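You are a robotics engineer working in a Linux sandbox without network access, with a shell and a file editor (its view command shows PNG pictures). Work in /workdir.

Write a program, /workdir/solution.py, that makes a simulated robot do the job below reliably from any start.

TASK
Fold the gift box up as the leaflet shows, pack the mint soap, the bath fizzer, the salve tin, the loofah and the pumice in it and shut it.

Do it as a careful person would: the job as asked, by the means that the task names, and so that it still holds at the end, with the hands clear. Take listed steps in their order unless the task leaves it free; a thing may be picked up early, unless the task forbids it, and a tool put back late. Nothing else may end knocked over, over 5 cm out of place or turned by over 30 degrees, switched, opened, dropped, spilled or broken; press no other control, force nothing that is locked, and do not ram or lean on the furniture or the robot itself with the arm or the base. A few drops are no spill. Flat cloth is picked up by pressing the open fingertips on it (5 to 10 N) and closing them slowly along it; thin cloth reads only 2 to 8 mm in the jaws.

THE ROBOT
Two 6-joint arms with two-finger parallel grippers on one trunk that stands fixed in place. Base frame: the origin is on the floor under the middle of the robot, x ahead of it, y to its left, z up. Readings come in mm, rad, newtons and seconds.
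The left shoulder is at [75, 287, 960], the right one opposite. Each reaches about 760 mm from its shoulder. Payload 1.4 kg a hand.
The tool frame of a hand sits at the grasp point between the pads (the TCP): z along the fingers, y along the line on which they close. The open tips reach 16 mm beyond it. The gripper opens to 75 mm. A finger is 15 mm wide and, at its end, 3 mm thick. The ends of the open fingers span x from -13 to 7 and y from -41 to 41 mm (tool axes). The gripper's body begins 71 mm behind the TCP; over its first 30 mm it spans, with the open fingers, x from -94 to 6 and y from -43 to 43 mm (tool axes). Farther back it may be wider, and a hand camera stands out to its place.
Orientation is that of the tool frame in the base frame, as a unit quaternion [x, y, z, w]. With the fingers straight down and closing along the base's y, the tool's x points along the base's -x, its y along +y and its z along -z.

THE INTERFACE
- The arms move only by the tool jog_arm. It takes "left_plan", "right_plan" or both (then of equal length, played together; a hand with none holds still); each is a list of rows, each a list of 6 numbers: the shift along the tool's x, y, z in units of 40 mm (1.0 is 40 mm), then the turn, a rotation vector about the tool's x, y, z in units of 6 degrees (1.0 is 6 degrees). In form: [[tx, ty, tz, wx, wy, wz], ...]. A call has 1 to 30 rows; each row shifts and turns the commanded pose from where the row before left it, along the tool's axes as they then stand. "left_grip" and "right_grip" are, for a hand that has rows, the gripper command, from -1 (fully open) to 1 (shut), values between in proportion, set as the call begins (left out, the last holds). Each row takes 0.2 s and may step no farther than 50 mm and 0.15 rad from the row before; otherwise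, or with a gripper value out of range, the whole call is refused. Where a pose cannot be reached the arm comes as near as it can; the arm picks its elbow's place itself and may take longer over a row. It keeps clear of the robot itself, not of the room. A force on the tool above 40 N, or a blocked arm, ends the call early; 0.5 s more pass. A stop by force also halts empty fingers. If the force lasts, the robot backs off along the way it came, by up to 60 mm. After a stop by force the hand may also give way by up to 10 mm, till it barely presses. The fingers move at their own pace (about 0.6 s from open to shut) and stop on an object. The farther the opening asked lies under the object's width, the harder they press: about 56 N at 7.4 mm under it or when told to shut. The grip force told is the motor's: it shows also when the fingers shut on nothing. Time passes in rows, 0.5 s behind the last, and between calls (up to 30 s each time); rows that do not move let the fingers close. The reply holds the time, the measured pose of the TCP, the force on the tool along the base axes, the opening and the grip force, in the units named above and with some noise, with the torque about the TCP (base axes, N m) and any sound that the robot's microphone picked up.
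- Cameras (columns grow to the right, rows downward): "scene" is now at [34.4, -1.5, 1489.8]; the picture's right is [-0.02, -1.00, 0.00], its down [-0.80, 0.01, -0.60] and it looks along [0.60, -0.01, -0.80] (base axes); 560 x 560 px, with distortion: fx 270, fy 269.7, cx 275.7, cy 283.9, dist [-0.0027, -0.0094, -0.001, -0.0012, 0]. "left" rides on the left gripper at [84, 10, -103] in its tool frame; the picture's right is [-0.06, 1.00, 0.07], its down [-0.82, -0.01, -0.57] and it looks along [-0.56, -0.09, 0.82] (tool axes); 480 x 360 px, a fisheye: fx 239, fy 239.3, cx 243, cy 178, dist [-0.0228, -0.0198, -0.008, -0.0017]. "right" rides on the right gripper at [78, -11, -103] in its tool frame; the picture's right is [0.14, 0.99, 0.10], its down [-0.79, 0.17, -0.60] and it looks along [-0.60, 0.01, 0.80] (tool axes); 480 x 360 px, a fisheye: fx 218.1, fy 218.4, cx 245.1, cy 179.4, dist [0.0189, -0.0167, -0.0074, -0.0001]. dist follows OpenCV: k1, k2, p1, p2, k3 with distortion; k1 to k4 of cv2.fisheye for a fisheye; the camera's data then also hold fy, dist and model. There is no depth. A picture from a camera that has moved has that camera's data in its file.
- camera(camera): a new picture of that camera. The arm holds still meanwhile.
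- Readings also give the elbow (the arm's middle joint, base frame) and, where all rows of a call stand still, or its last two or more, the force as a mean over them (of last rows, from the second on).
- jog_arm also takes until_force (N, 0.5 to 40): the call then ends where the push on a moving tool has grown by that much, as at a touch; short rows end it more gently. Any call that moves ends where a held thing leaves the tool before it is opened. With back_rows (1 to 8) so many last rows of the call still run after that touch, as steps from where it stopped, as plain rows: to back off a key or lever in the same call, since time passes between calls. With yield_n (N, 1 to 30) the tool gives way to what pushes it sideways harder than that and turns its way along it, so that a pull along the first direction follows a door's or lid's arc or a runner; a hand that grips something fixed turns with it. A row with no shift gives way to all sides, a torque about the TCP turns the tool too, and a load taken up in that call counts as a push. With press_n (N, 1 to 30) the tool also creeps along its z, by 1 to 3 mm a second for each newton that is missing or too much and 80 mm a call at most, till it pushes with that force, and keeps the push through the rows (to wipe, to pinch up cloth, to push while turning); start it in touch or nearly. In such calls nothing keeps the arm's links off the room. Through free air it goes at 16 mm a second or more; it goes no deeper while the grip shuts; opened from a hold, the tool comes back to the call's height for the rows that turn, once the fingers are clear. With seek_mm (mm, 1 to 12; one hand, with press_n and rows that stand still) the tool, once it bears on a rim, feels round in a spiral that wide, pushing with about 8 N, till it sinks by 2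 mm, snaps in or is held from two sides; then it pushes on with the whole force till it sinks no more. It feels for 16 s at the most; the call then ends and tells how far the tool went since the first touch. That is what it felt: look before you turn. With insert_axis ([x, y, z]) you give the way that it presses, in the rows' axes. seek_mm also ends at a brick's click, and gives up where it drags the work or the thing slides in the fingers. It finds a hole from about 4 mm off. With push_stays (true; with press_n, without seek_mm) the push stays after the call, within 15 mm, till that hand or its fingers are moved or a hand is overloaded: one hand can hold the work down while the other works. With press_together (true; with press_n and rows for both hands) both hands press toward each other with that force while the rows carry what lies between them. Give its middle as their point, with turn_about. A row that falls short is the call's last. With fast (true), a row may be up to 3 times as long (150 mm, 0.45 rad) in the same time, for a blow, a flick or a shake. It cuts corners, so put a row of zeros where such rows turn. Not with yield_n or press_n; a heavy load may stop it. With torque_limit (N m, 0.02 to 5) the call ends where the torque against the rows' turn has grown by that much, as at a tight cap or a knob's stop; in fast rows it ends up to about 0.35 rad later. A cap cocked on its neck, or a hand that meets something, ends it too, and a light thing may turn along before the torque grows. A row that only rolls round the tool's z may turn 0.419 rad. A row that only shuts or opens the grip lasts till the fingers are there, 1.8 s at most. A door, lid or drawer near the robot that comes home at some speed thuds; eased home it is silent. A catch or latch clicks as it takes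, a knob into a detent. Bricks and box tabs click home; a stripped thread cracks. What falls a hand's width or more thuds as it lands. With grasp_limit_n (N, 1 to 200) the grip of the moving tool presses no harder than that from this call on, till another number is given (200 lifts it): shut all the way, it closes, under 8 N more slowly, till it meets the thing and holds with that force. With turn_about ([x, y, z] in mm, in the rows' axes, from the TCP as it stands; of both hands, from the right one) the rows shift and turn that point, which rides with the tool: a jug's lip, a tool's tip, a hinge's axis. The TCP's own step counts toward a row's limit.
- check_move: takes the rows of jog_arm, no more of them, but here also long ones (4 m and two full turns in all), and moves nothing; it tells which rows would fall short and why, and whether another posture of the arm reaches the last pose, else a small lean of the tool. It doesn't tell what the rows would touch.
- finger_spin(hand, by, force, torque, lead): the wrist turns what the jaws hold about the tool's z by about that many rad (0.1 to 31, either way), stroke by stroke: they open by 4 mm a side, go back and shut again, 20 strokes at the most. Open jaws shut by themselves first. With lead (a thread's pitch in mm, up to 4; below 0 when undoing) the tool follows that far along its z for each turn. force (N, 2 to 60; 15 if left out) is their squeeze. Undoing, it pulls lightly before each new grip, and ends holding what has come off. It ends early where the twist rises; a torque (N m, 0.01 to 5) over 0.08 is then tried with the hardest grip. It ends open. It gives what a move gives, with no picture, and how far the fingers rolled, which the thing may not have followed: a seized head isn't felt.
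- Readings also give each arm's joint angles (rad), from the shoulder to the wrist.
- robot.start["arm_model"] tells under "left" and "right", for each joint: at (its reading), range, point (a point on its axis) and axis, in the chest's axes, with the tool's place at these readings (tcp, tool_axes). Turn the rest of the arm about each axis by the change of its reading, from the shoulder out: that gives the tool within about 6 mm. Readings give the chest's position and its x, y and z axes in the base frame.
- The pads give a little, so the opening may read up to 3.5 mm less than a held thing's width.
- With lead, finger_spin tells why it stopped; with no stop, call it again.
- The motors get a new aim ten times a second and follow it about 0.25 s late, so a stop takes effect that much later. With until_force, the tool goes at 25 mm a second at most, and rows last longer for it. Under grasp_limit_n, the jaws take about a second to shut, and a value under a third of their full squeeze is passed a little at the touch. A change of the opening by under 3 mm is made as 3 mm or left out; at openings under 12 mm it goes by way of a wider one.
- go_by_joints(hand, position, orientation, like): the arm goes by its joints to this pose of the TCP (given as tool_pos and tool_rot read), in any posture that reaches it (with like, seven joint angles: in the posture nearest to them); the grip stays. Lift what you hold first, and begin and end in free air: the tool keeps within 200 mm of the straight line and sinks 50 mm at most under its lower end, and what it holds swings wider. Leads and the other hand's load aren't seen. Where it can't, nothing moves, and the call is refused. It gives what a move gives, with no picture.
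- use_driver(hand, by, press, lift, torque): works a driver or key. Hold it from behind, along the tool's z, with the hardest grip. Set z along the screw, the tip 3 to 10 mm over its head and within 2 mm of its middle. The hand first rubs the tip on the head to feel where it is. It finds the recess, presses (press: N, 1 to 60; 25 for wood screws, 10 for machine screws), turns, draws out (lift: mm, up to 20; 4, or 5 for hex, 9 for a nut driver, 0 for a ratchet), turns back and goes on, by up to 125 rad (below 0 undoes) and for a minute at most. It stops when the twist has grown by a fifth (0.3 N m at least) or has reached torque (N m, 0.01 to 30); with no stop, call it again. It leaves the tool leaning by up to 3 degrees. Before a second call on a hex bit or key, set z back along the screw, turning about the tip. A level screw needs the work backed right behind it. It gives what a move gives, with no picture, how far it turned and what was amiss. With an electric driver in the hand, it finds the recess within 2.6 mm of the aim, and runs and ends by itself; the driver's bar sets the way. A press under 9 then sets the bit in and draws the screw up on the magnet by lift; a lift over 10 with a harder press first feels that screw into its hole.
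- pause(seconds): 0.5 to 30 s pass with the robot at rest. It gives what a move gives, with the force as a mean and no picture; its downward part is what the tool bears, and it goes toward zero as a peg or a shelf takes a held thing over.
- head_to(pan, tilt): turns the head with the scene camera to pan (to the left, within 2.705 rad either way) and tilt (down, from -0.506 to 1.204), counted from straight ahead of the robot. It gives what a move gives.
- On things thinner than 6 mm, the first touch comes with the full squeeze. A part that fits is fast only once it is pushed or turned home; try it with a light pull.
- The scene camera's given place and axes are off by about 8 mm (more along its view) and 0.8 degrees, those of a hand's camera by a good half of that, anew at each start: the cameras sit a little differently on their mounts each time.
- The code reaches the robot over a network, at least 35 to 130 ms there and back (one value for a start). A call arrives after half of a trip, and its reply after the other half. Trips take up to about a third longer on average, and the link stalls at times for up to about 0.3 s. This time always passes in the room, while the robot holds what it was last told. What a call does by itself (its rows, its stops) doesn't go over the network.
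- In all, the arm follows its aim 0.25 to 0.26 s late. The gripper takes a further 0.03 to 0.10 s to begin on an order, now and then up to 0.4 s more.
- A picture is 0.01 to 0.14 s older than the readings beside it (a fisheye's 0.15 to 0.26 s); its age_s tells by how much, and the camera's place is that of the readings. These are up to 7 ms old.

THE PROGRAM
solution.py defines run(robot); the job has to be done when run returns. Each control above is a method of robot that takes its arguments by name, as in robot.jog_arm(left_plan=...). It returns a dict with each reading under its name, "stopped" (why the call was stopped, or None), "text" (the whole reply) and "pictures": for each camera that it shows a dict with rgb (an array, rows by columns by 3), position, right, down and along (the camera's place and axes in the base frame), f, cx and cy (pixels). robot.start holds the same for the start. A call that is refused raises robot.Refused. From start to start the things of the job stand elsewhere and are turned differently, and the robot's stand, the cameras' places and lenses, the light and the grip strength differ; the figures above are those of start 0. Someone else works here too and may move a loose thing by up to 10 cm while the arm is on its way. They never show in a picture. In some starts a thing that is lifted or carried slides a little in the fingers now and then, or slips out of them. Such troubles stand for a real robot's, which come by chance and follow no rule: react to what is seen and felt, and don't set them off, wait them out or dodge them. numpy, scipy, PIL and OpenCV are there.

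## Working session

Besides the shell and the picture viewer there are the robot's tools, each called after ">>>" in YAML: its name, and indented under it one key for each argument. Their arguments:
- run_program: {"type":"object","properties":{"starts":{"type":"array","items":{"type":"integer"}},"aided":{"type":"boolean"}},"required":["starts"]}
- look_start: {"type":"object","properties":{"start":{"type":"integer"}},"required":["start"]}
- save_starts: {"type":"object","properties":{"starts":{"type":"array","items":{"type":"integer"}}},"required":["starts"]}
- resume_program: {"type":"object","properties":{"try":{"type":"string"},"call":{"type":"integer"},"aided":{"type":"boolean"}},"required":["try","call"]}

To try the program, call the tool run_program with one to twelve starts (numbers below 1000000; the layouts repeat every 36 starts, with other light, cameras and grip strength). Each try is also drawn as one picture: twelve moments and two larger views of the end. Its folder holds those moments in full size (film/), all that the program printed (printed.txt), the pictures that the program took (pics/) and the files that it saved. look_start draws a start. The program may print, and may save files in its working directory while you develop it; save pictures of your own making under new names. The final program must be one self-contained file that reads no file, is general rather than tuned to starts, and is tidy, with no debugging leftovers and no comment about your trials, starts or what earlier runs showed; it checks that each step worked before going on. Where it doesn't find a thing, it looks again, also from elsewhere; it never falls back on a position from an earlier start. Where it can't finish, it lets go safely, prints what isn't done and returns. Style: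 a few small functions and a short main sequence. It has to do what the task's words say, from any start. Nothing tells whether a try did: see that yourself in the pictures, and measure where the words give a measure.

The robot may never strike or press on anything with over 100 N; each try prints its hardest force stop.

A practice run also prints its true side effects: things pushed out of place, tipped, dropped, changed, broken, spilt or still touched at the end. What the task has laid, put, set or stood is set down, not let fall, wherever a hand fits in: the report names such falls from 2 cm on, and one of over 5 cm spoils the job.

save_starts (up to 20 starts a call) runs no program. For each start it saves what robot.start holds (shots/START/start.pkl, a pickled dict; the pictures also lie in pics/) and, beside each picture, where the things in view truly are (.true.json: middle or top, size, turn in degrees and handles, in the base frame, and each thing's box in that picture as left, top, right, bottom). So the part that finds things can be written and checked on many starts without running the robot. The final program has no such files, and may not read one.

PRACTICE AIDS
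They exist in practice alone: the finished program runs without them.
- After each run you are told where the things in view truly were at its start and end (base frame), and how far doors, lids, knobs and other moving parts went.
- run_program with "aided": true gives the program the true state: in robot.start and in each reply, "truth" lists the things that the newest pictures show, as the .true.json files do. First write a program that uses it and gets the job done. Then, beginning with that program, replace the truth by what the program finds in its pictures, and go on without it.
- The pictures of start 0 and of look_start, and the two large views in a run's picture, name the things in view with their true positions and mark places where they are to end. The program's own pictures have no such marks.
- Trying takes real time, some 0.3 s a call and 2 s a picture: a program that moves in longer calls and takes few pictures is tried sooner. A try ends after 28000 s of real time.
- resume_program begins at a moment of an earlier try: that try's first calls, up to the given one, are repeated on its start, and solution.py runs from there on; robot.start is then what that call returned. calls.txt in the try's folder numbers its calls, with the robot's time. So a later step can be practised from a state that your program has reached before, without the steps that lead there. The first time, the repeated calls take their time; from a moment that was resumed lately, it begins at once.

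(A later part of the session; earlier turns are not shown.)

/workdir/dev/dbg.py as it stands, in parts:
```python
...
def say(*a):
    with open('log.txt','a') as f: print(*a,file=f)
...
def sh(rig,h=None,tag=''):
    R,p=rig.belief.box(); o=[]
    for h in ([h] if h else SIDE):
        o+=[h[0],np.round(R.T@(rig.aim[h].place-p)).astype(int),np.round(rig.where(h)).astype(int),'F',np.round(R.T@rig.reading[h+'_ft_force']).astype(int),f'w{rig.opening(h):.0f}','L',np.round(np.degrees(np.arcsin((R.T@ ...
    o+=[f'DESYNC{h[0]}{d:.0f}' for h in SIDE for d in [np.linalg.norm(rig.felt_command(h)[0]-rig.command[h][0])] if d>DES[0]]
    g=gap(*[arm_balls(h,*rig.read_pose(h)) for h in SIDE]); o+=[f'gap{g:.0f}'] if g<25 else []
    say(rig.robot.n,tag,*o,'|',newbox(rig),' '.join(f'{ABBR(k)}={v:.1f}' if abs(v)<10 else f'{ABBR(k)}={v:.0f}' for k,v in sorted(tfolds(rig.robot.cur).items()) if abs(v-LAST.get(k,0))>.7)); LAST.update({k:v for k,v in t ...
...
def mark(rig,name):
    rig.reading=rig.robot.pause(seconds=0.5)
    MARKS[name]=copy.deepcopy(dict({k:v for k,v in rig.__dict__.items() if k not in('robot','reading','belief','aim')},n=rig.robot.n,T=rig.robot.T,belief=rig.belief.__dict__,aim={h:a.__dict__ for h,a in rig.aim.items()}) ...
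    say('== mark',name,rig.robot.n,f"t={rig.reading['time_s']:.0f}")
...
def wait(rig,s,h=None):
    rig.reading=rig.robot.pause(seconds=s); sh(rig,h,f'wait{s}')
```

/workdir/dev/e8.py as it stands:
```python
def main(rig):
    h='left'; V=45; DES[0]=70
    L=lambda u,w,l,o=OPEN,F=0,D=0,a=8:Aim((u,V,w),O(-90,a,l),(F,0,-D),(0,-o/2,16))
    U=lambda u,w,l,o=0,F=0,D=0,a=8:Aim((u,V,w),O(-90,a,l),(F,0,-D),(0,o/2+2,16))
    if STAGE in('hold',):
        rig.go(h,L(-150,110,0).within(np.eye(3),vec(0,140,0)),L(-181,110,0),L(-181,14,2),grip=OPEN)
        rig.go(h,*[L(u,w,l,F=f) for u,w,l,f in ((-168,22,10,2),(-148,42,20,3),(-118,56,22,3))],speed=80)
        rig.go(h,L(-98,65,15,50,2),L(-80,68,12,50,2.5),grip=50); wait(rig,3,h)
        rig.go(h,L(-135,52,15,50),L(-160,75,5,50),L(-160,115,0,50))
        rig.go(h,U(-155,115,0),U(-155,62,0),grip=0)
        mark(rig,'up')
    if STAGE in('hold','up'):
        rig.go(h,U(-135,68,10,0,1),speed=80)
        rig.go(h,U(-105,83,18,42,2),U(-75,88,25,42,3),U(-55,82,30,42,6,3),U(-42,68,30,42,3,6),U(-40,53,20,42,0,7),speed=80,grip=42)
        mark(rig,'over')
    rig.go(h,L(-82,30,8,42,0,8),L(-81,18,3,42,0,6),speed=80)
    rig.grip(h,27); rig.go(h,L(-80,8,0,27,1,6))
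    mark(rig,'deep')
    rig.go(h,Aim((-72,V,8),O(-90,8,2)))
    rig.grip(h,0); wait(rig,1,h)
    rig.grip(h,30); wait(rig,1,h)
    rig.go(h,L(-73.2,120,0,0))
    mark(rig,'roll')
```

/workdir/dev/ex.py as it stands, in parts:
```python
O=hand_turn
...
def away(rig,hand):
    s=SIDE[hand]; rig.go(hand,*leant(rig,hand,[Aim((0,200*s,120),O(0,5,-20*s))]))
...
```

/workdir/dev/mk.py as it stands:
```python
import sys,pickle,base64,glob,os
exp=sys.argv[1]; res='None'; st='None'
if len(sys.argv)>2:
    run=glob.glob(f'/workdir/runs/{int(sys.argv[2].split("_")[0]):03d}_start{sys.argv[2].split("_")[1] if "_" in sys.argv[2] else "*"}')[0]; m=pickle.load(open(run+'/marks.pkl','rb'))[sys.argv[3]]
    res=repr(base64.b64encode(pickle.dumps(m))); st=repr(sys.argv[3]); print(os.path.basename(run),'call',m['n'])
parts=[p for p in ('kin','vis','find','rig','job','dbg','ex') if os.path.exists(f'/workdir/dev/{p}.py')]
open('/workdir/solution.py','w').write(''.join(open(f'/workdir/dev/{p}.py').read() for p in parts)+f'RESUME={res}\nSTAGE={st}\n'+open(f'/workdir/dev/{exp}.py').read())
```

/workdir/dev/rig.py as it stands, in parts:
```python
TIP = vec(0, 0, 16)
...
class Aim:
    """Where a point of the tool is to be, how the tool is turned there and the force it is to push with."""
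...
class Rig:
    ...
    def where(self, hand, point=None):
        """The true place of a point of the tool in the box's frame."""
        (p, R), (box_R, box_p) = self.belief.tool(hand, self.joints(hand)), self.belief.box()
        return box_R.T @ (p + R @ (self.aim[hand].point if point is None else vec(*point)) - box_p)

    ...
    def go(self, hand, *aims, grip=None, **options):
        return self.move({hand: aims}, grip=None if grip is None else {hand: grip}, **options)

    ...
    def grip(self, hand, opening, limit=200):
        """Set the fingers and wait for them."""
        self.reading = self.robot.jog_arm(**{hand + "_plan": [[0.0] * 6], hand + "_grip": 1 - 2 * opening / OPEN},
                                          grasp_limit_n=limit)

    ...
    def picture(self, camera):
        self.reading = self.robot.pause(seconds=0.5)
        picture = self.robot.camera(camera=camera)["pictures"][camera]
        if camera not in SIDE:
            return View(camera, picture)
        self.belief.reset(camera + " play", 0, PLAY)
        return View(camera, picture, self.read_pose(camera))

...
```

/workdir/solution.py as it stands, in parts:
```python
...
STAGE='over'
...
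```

```bash
cd /workdir && dev/L
```

```text
211 l [-81 45 18] [-79 43 18] F [-5 0 5] w43 L [4 -8] | [2 -2 -1] -0.6 front=90 inner=35 lbe=87 lfe=90 ls=90 rbe=87 rfe=90 rs=90 top=98
213 l [-80 45 8] [-79 44 11] F [-3 1 8] w26 L [1 -8] | inner=59 top=98
== mark deep 214 t=365
215 l [-72 45 8] [-66 42 12] F [2 -1 5] w26 L [3 -8] | 
217 wait1 l [-72 45 8] [-74 44 11] F [1 -1 5] w9 L [2 -8] | [3 -2 -1] -0.6 inner=111 rfe=90 top=69
219 wait1 l [-72 45 8] [-72 43 12] F [0 0 0] w30 L [2 -8] | front=88 inner=92 top=72
220 l [-73 45 120] [-73 45 117] F [-2 0 -1] w30 L [0 -8] | front=52 inner=60 lfe=88 rfe=87 top=55
== mark roll 221 t=374
```

```bash
cd /workdir
python3 - <<'E'
s=open('/workdir/dev/e8.py').read()
a=s.index("    rig.go(h,L(-82,30,8,42,0,8)")
s=s[:a]+'''    if STAGE in('hold','up','over'):
        rig.go(h,L(-82,30,8,42,0,8),L(-81,18,3,42,0,6),speed=80)
        rig.grip(h,27); rig.go(h,L(-80,8,0,27,1,6))
        mark(rig,'deep')
    if STAGE!='pinched':
        rig.go(h,Aim((-72,V,8),O(-90,8,1)))
        rig.grip(h,0); sh(rig,h)
        VERB[0]=0; rig.go('right',Aim((25,-10,3),O(30,15,33)),Aim((25,-50,90),O(30,15,33))); away(rig,'right'); VERB[0]=1
        mark(rig,'pinched')
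    rig.grip(h,0,9); rig.picture('right'); sh(rig,h)
    P=lambda a,D,w=53:Aim((-73.2,V-94*np.cos(np.radians(a))-87*np.sin(np.radians(a)),w),O(-90,-a,0),(0,0,-D),(-94,0,-71))
    rig.go(h,Aim((-73.2,V,11),O(-90,0,0),(0,0,-8)),Aim((-73.2,V,11),O(-90,-21,0),(0,0,-8)))
    for a,D in ((23,10),(24,18),(25,26),(26,33)): rig.go(h,P(a,D)); say('   tip',rig.where(h,TIP))
    wait(rig,2,h); rig.picture('right')
    rig.go(h,P(22,0,56)); rig.grip(h,30); sh(rig,h)
    rig.go(h,L(-73.2,120,0,0)); wait(rig,1,h)
    mark(rig,'roll')
'''
open('/workdir/dev/e8.py','w').write(s)
E
python3 dev/mk.py e8 54_27 deep
```

```text
054_start27 call 214
```

>>> resume_program:
  try: "054_start27"
  call: 214
  aided: true

```text
start 27: the program ran to its end; ended at 390 s after 21 calls; force stops 0; side effects: none; picture: runs/055_start27/film.png
truly, at the start (base frame, mm): gift box middle [368.0, 120.0, 733.0], turned -84.0 degrees; mint soap middle [384.0, -274.0, 752.0], turned 57.0 degrees; gift box inside top [370.0, 121.0, 735.0], turned -84.0 degrees; bath fizzer middle [412.0, -210.0, 752.0], turned -143.0 degrees; salve tin middle [305.0, -267.0, 752.0], turned -82.0 degrees; loofah middle [333.0, -169.0, 753.0]; pumice middle [378.0, -97.0, 753.0], turned 0.0 degrees; gift box front wall middle [267.0, 110.0, 733.0], turned to -0.0 degrees (shut 90.0, open 0.0); gift box wall top middle [240.0, 107.0, 733.0], turned to -0.0 degrees (shut 90.0, open 0.0); gift box inner wall middle [212.0, 104.0, 733.0], turned to -0.0 degrees (shut 90.0, open 0.0); treats board middle [362.0, -198.0, 736.0], turned 159.0 degrees; gift box right front ear middle [279.0, -11.0, 733.0], turned to -0.0 degrees (shut 90.0, open 0.0); gift box right side middle [381.0, 0.0, 733.0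], turned to 0.0 degrees (shut 90.0, open 0.0); gift box left front ear middle [253.0, 230.0, 733.0], turned to -0.0 degrees (shut 90.0, open 0.0); gift box left side middle [355.0, 241.0, 733.0], turned to 0.0 degrees (shut 90.0, open 0.0); gift box back wall middle [469.0, 131.0, 733.0], turned to -0.0 degrees (shut 90.0, open 0.0)
truly, at the end (base frame, mm): gift box middle [386.0, 145.0, 733.0], turned -91.0 degrees; mint soap middle [384.0, -274.0, 752.0], turned 57.0 degrees; gift box inside top [387.0, 145.0, 735.0], turned -91.0 degrees; bath fizzer middle [412.0, -210.0, 752.0], turned -143.0 degrees; salve tin middle [305.0, -267.0, 752.0], turned -82.0 degrees; loofah middle [333.0, -169.0, 753.0]; pumice middle [378.0, -97.0, 753.0], turned 0.0 degrees; gift box wall top middle [312.0, 146.0, 782.0], turned to 89.4 degrees (shut 90.0, open 0.0); gift box left front ear middle [313.0, 213.0, 758.0], turned to 89.6 degrees (shut 90.0, open 0.0); gift box inner wall middle [316.0, 146.0, 758.0], turned to 89.8 degrees (shut 90.0, open 0.0); gift box front wall middle [309.0, 146.0, 758.0], turned to 89.4 degrees (shut 90.0, open 0.0); gift box left side middle [387.0, 242.0, 758.0], turned to 90.1 degrees (shut 90.0, open 0.0); gift box right side middle [384.0, 49.0, 758.0], turned to 90.1 degrees (shut 90.0, open 0.0); gift box right front ear middle [311.0, 79.0, 758.0], turned to 89.6 degrees (shut 90.0, open 0.0); gift box right back ear middle [459.0, 75.0, 758.0], turned to 87.3 degrees (shut 90.0, open 0.0); gift box left back ear middle [461.0, 213.0, 758.0], turned to 86.9 degrees (shut 90.0, open 0.0)
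truly, parts that move: gift box front wall turns from 90 (shut) to 0 (open) degrees: -0 at the start, -0 to 90.5 on the way, 89.4 at the end; gift box wall top turns from 90 (shut) to 0 (open) degrees: -0 at the start, -0 to 98.2 on the way, 89.4 at the end; gift box inner wall turns from 90 (shut) to 0 (open) degrees: -0 at the start, -0 to 109.3 on the way, 89.8 at the end; gift box right front ear turns from 90 (shut) to 0 (open) degrees: -0 at the start, -0 to 90.4 on the way, 89.6 at the end; gift box right side turns from 90 (shut) to 0 (open) degrees: 0 at the start, 0 to 90.1 on the way, 90.1 at the end; gift box left front ear turns from 90 (shut) to 0 (open) degrees: -0 at the start, -0 to 90 on the way, 89.6 at the end; gift box left side turns from 90 (shut) to 0 (open) degrees: 0 at the start, 0 to 90.1 on the way, 90.1 at the end; gift box back wall turns from 90 (shut) to 0 (open) degrees: -0 at the start, -0.7 to 0.8 on the way, 0.8 at the end
```

```bash
cd /workdir && dev/L
```

```text
215 l [-72 45 8] [-66 42 12] F [1 -2 3] w26 L [2 -8] | [2 -2 -1] -0.6 front=90 inner=59 lbe=87 lfe=90 ls=90 rbe=87 rfe=90 rs=90 top=97
216 l [-72 45 8] [-74 44 12] F [2 -2 3] w9 L [1 -8] | [3 -2 -1] -0.6 inner=109 top=71
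== mark pinched 219 t=372
222 l [-72 45 8] [-74 44 12] F [-2 0 6] w9 L [1 -8] | [3 -1 0] -0.6 inner=108 top=72
 ~~ 223 heard click, click
223 l [-73 45 11] [-73 40 11] F [-3 4 11] w9 L [0 19] | [5 -9 -1] -0.6 inner=100 top=80
224 l [-73 -76 53] [-72 -79 62] F [0 1 16] w9 L [0 22] | [5 -9 3] -0.6 tilt2 
 tip [-73.1 40.6 16.]
225 l [-73 -76 53] [-72 -80 61] F [-2 5 25] w9 L [-1 22] | [5 -9 4] -0.6 tilt3 back=0.8 inner=94 top=86
 tip [-73.5 40.5 16.5]
226 l [-73 -77 53] [-74 -79 57] F [-1 4 30] w9 L [-2 23] | [5 -10 4] -0.6 tilt3 inner=90 top=90
 tip [-75.9 42. 15.]
227 l [-73 -78 53] [-75 -78 56] F [-1 5 35] w9 L [-2 24] | [5 -10 5] -0.6 tilt3 
 tip [-77.2 42.9 14.8]
228 wait2 l [-73 -78 53] [-75 -79 56] F [0 4 33] w9 L [-2 24] | [5 -10 5] 0.4 tilt3 
231 l [-73 -75 56] [-72 -79 62] F [2 0 4] w9 L [0 21] | [6 -11 2] -0.6 tilt2 front=90
232 l [-73 -75 56] [-72 -79 62] F [0 0 0] w30 L [0 22] | [6 -11 -1] -0.6 top=89
233 l [-73 45 120] [-74 43 118] F [3 -3 0] w30 L [0 -8] | 
234 wait1 l [-73 45 120] [-74 43 118] F [1 -1 0] w30 L [0 -8] | 
== mark roll 235 t=390
```

```bash
cd /workdir && wc -l dev/*.py && cat dev/kin.py dev/rig.py
```

```text
   42 dev/cal0.py
   40 dev/cal1.py
   72 dev/dbg.py
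   26 dev/dv.py
   22 dev/e1.py
   16 dev/e2.py
   18 dev/e3.py
   30 dev/e4.py
   24 dev/e5.py
   72 dev/e6.py
   21 dev/e7.py
   32 dev/e8.py
   27 dev/e9.py
   64 dev/ex.py
   34 dev/fit0.py
   29 dev/geo.py
  103 dev/kin.py
   77 dev/lib0.py
    7 dev/mk.py
   15 dev/mont.py
   17 dev/off.py
   38 dev/outline.py
  160 dev/rig.py
   29 dev/tips.py
  305 dev/vis.py
  188 dev/vis_old.py
 1508 total
import cv2
import numpy as np
from scipy.optimize import least_squares
from scipy.spatial.transform import Rotation as Rot

SIDE = {"left": 1.0, "right": -1.0}
JOINT_RANGE = np.array([[-2.583, 3.019], [-1.536, 2.059], [0.035, 3.054],
                        [-1.536, 1.536], [0.035, 3.107], [-2.059, 2.059]])
UPPER_ARM, FOREARM, FOREARM_BEND = 264.0, np.hypot(245, 60), np.arctan2(60, 245)
HAND_PARTS = np.array([[84, 0, -104, 30], [30, 0, -135, 22], [-44, 0, -122, 36], [-44, 0, -166, 42], [-15, 0, -30, 24],
                       [-78, 28, -88, 20], [-78, -28, -88, 20], [-10, 28, -88, 20], [-10, -28, -88, 20]], float)
PLATE_FRONT, PLATE_TOP = 165.0, 900.0
DOWN = np.diag([-1.0, 1.0, -1.0])


def vec(*values):
    return np.array(values, float)


def unit(v):
    return np.asarray(v, float) / np.linalg.norm(v)


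def turn(axis, degrees):
    """Rotation matrix about a named axis or a vector."""
    axis = np.eye(3)["xyz".index(axis)] if isinstance(axis, str) else unit(axis)
    return cv2.Rodrigues(axis * np.radians(degrees))[0]


def joints_for(hand, p, R):
    """The six joint angles that put the tool at a pose, or stretch the arm toward it."""
    side = SIDE[hand]
    wrist = p - R @ vec(44.0, 0, 166.3) - vec(60, 300 * side, 960)
    azimuth = np.arctan2(wrist[1], wrist[0])
    local = turn("z", -np.degrees(azimuth)) @ R
    pitch = np.arctan2(-local[2, 2], local[0, 2])
    yaw = np.arcsin(np.clip(local[1, 2], -1, 1))
    rest = (turn("y", np.degrees(pitch)) @ turn("z", np.degrees(yaw))).T @ local
    roll = np.arctan2(rest[2, 1], rest[1, 1])
    out = np.hypot(*wrist[:2]) - 20 - 74 * np.cos(pitch)
    up = wrist[2] + 74 * np.sin(pitch)
    cosine = (out ** 2 + up ** 2 - UPPER_ARM ** 2 - FOREARM ** 2) / (2 * UPPER_ARM * FOREARM)
    bend = np.arccos(np.clip(cosine, -1, 1))
    shoulder = np.arctan2(out, up) - np.arctan2(FOREARM * np.sin(bend), UPPER_ARM + FOREARM * np.cos(bend))
    elbow = bend + FOREARM_BEND - max(cosine - 1, 0)
    return vec(-side * azimuth, shoulder, elbow, pitch - shoulder - elbow + np.pi / 2,
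               np.pi / 2 + side * yaw, -side * roll)


def margins(hand, p, R):
    """What is left at a pose to each joint's limit (degrees) and to the robot's own mounting plate (2 mm)."""
    q = joints_for(hand, p, R)
    parts = HAND_PARTS[:, :3] @ R.T + p
    plate = np.maximum(parts[:, 0] - PLATE_FRONT, parts[:, 2] - PLATE_TOP) - HAND_PARTS[:, 3]
    return np.r_[np.degrees(np.r_[q - JOINT_RANGE[:, 0], JOINT_RANGE[:, 1] - q, q[2] - 0.5]), plate]


def arm_balls(hand, p, R):
    """Balls (x, y, z, radius) that cover the hand and the forearm."""
    q, side = joints_for(hand, p, R), SIDE[hand]
    fore, swing = q[1] + q[2] - FOREARM_BEND, turn("z", -side * np.degrees(q[0]))
    elbow = vec(20 + UPPER_ARM * np.sin(q[1]), 0, UPPER_ARM * np.cos(q[1]))
    forearm = elbow + np.outer(np.linspace(0, FOREARM, 6), (np.sin(fore), 0, np.cos(fore)))
    pitch = q[1:4].sum() - np.pi / 2
    forearm = np.r_[forearm, [forearm[-1] + turn("y", np.degrees(pitch)) @ vec(68, 0, 62)]]
    places = np.r_[forearm @ swing.T + vec(60, 300 * side, 960), HAND_PARTS[:, :3] @ R.T + p]
    return np.c_[places, np.r_[65, 60, 50, 45, 45, 48, 45, HAND_PARTS[:, 3]]]


def gap(one, other):
    """The clearance between two sets of balls."""
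    return (np.linalg.norm(one[:, None, :3] - other[:, :3], axis=2) - one[:, None, 3] - other[:, 3]).min()


def slack(hand, p, R):
    return margins(hand, p, R).min()


STIFFNESS = vec(80, 80, 80, 10, 10, 10) * 1000.0


def pose_for(hand, q):
    """The tool's pose at six joint angles."""
    side = SIDE[hand]
    fore = q[1] + q[2] - FOREARM_BEND
    pitch = q[1] + q[2] + q[3] - np.pi / 2
    wrist = vec(20 + UPPER_ARM * np.sin(q[1]) + FOREARM * np.sin(fore) + 74 * np.cos(pitch), 0,
                UPPER_ARM * np.cos(q[1]) + FOREARM * np.cos(fore) - 74 * np.sin(pitch))
    swing = Rot.from_euler("z", -side * q[0]).as_matrix()
    R = swing @ Rot.from_euler("YZX", [pitch, side * (q[4] - np.pi / 2), -side * q[5]]).as_matrix()
    R = R @ np.array([[0.0, 0, 1], [0, 1, 0], [-1, 0, 0]])
    return vec(60, 300 * side, 960) + swing @ wrist + R @ vec(44.0, 0, 166.3), R


def jacobian(hand, q, point=vec(0, 0, 0)):
    p, R = pose_for(hand, q)
    columns = []
    for step in np.eye(6) * 1e-5:
        p1, R1 = pose_for(hand, q + step)
        columns.append(np.r_[p1 + R1 @ point - p - R @ point, Rot.from_matrix(R1 @ R.T).as_rotvec()] / 1e-5)
    return np.array(columns).T




TIP = vec(0, 0, 16)
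OPEN, SHUT = 75.0, 0.0


def hand_turn(yaw=0.0, ahead=0.0, aside=0.0):
    """A tool orientation: fingers down, then leant ahead and to the left, then turned about the vertical."""
    return turn("z", yaw) @ turn("x", aside) @ turn("y", -ahead) @ DOWN


class Aim:
    """Where a point of the tool is to be, how the tool is turned there and the force it is to push with."""

    def __init__(self, place, R, force=(0, 0, 0), point=TIP):
        self.place, self.R, self.force, self.point = vec(*place), R, vec(*force), vec(*point)

    def within(self, R, p):
        return Aim(R @ self.place + p, R @ self.R, R @ self.force, self.point)

    def toward(self, other, share):
        place = self.place + self.R @ (other.point - self.point)
        swing = Rot.from_rotvec(share * Rot.from_matrix(other.R @ self.R.T).as_rotvec()).as_matrix()
        return Aim(place + share * (other.place - place), swing @ self.R,
                   self.force + share * (other.force - self.force), other.point)


class Rig:
    """The robot, moved by true places and forces."""

    def __init__(self, robot):
        self.robot, self.reading, self.belief = robot, robot.start, Belief()
        self.command, self.aim = {}, {}
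        self.trim = {hand: np.zeros(6) for hand in SIDE}
        self.heard = ""
        for hand in SIDE:
            self.take_over(hand)

    def read_pose(self, hand):
        return vec(*self.reading[hand + "_tool_pos"]), Rot.from_quat(self.reading[hand + "_tool_rot"]).as_matrix()

    def joints(self, hand):
        return joints_for(hand, *self.read_pose(hand))

    def opening(self, hand):
        return self.reading[hand + "_gripper_width"]

    def take_over(self, hand):
        """Go on from where the arm stands."""
        push = -vec(*self.reading[hand + "_ft_force"])
        loaded = np.linalg.norm(push) > 6
        self.command[hand] = self.felt_command(hand) if loaded else self.read_pose(hand)
        self.aim[hand] = Aim(*self.belief.tool(hand, self.joints(hand)), push * loaded, (0, 0, 0))

    def felt_command(self, hand):
        """The pose that the motors are pulling toward, going by their torques."""
        q, load = self.joints(hand), np.r_[self.reading[hand + "_ft_force"], 1000 * vec(*self.reading[hand + "_wrist_torque"])]
        return pose_for(hand, q - jacobian(hand, q).T @ load / STIFFNESS)

    def where(self, hand, point=None):
        """The true place of a point of the tool in the box's frame."""
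        (p, R), (box_R, box_p) = self.belief.tool(hand, self.joints(hand)), self.belief.box()
        return box_R.T @ (p + R @ (self.aim[hand].point if point is None else vec(*point)) - box_p)

    def joints_at(self, hand, aim):
        p = aim.place - aim.R @ aim.point - self.belief.get(hand + " foot")
        return joints_for(hand, p, aim.R) - self.belief.joint_error(hand)

    def eased(self, hand, aim):
        """The aim with its orientation changed as little as the arm needs to get there."""
        def turned(x):
            return cv2.Rodrigues(x)[0] @ aim.R

        def faults(x):
            q = self.joints_at(hand, Aim(aim.place, turned(x), point=aim.point))
            left = np.r_[margins(hand, aim.place - turned(x) @ aim.point, turned(x)), 118 - abs(np.degrees(q[5]))]
            return np.r_[x * vec(3, 3, 2), np.minimum(left - 7, 0)]

        if not faults(np.zeros(3)).any():
            return aim
        return Aim(aim.place, turned(least_squares(faults, np.zeros(3), x_scale=0.2, max_nfev=60).x), aim.force, aim.point)

    def command_for(self, hand, aim):
        """The pose to command so that the soft arm, held at the aim, pushes with its force."""
        q = self.joints_at(hand, aim)
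        if aim.force.any():
            q = q + jacobian(hand, q, aim.point)[:3].T @ aim.force / STIFFNESS
        return pose_for(hand, np.clip(q + self.trim[hand], JOINT_RANGE[:, 0] + 0.03, JOINT_RANGE[:, 1] - 0.03))

    def row_to(self, hand, aim):
        (p, R), (to_p, to_R) = self.command[hand], self.command_for(hand, aim)
        shift, swing = R.T @ (to_p - p), Rot.from_matrix(R.T @ to_R).as_rotvec()
        shift, swing = shift / max(1, np.linalg.norm(shift) / 48), swing / max(1, np.linalg.norm(swing) / 0.148)
        self.command[hand] = (p + R @ shift, R @ Rot.from_rotvec(swing).as_matrix())
        return np.r_[shift / 40, np.degrees(swing) / 6].tolist()

    def row_count(self, hand, aim, speed):
        (p, R), (to_p, to_R) = self.command[hand], self.command_for(hand, aim)
        return max(np.linalg.norm(to_p - p) / (0.2 * speed), Rot.from_matrix(R.T @ to_R).magnitude() / 0.12)

    def move(self, paths, speed=150, grip=None, frame=None, **options):
        """Lead the hands through their aims (in the box's frame), in step; tells whether nothing stopped them."""
        frame = frame or self.belief.box()
        plans = {hand: [] for hand in paths}
        for aims in zip(*paths.values()):
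            goals = {hand: self.eased(hand, aim.within(*frame)) for hand, aim in zip(paths, aims)}
            count = int(max(self.row_count(hand, goal, speed) for hand, goal in goals.items())) + 1
            for hand, goal in goals.items():
                plans[hand] += [self.row_to(hand, self.aim[hand].toward(goal, (k + 1) / count)) for k in range(count)]
                self.aim[hand] = goal
        for hand, opening in (grip or {}).items():
            options[hand + "_grip"] = float(np.clip(1 - 2 * opening / OPEN, -1, 1))
        for first in range(0, len(next(iter(plans.values()))), 30):
            part = {hand + "_plan": rows[first:first + 30] for hand, rows in plans.items()}
            self.reading = self.robot.jog_arm(**part, **options)
            short = [hand for hand in SIDE if hand + " hand out of reach" in self.reading["text"]]
            if short or self.reading["stopped"]:
                for hand in SIDE if self.reading["stopped"] else short:
                    self.take_over(hand)
                return False
        return True

    def go(self, hand, *aims, grip=None, **options):
        return self.move({hand: aims}, grip=None if grip is None else {hand: grip}, **options)

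    def stay(self, hand, **options):
        return self.go(hand, self.aim[hand], frame=BASE, **options)

    def grip(self, hand, opening, limit=200):
        """Set the fingers and wait for them."""
        self.reading = self.robot.jog_arm(**{hand + "_plan": [[0.0] * 6], hand + "_grip": 1 - 2 * opening / OPEN},
                                          grasp_limit_n=limit)

    def settle(self, hand, within=1.5, keep=False):
        """Work off what friction and loads leave between a hand and its aim; with keep, later moves allow for it too."""
        for _ in range(5):
            goal, q = self.joints_at(hand, self.aim[hand]), self.joints(hand)
            if np.linalg.norm(pose_for(hand, goal)[0] - pose_for(hand, q)[0]) < within:
                break
            self.trim[hand] = np.clip(self.trim[hand] + 0.8 * (goal - q), -0.1, 0.1)
            self.stay(hand)
        self.trim[hand] *= keep

    def picture(self, camera):
        self.reading = self.robot.pause(seconds=0.5)
        picture = self.robot.camera(camera=camera)["pictures"][camera]
        if camera not in SIDE:
            return View(camera, picture)
        self.belief.reset(camera + " play", 0, PLAY)
        return View(camera, picture, self.read_pose(camera))

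    def look(self, camera, enough=0.5):
        """Bring the belief up to date with a new picture; tells whether the box was recognised in it."""
        view = self.picture(camera)
        if camera in SIDE and self.opening(camera) > 70:
            self.belief.see_fingers(view, self.opening(camera))
        return self.belief.see_box(view, enough) >= enough


BASE = (np.eye(3), np.zeros(3))
```

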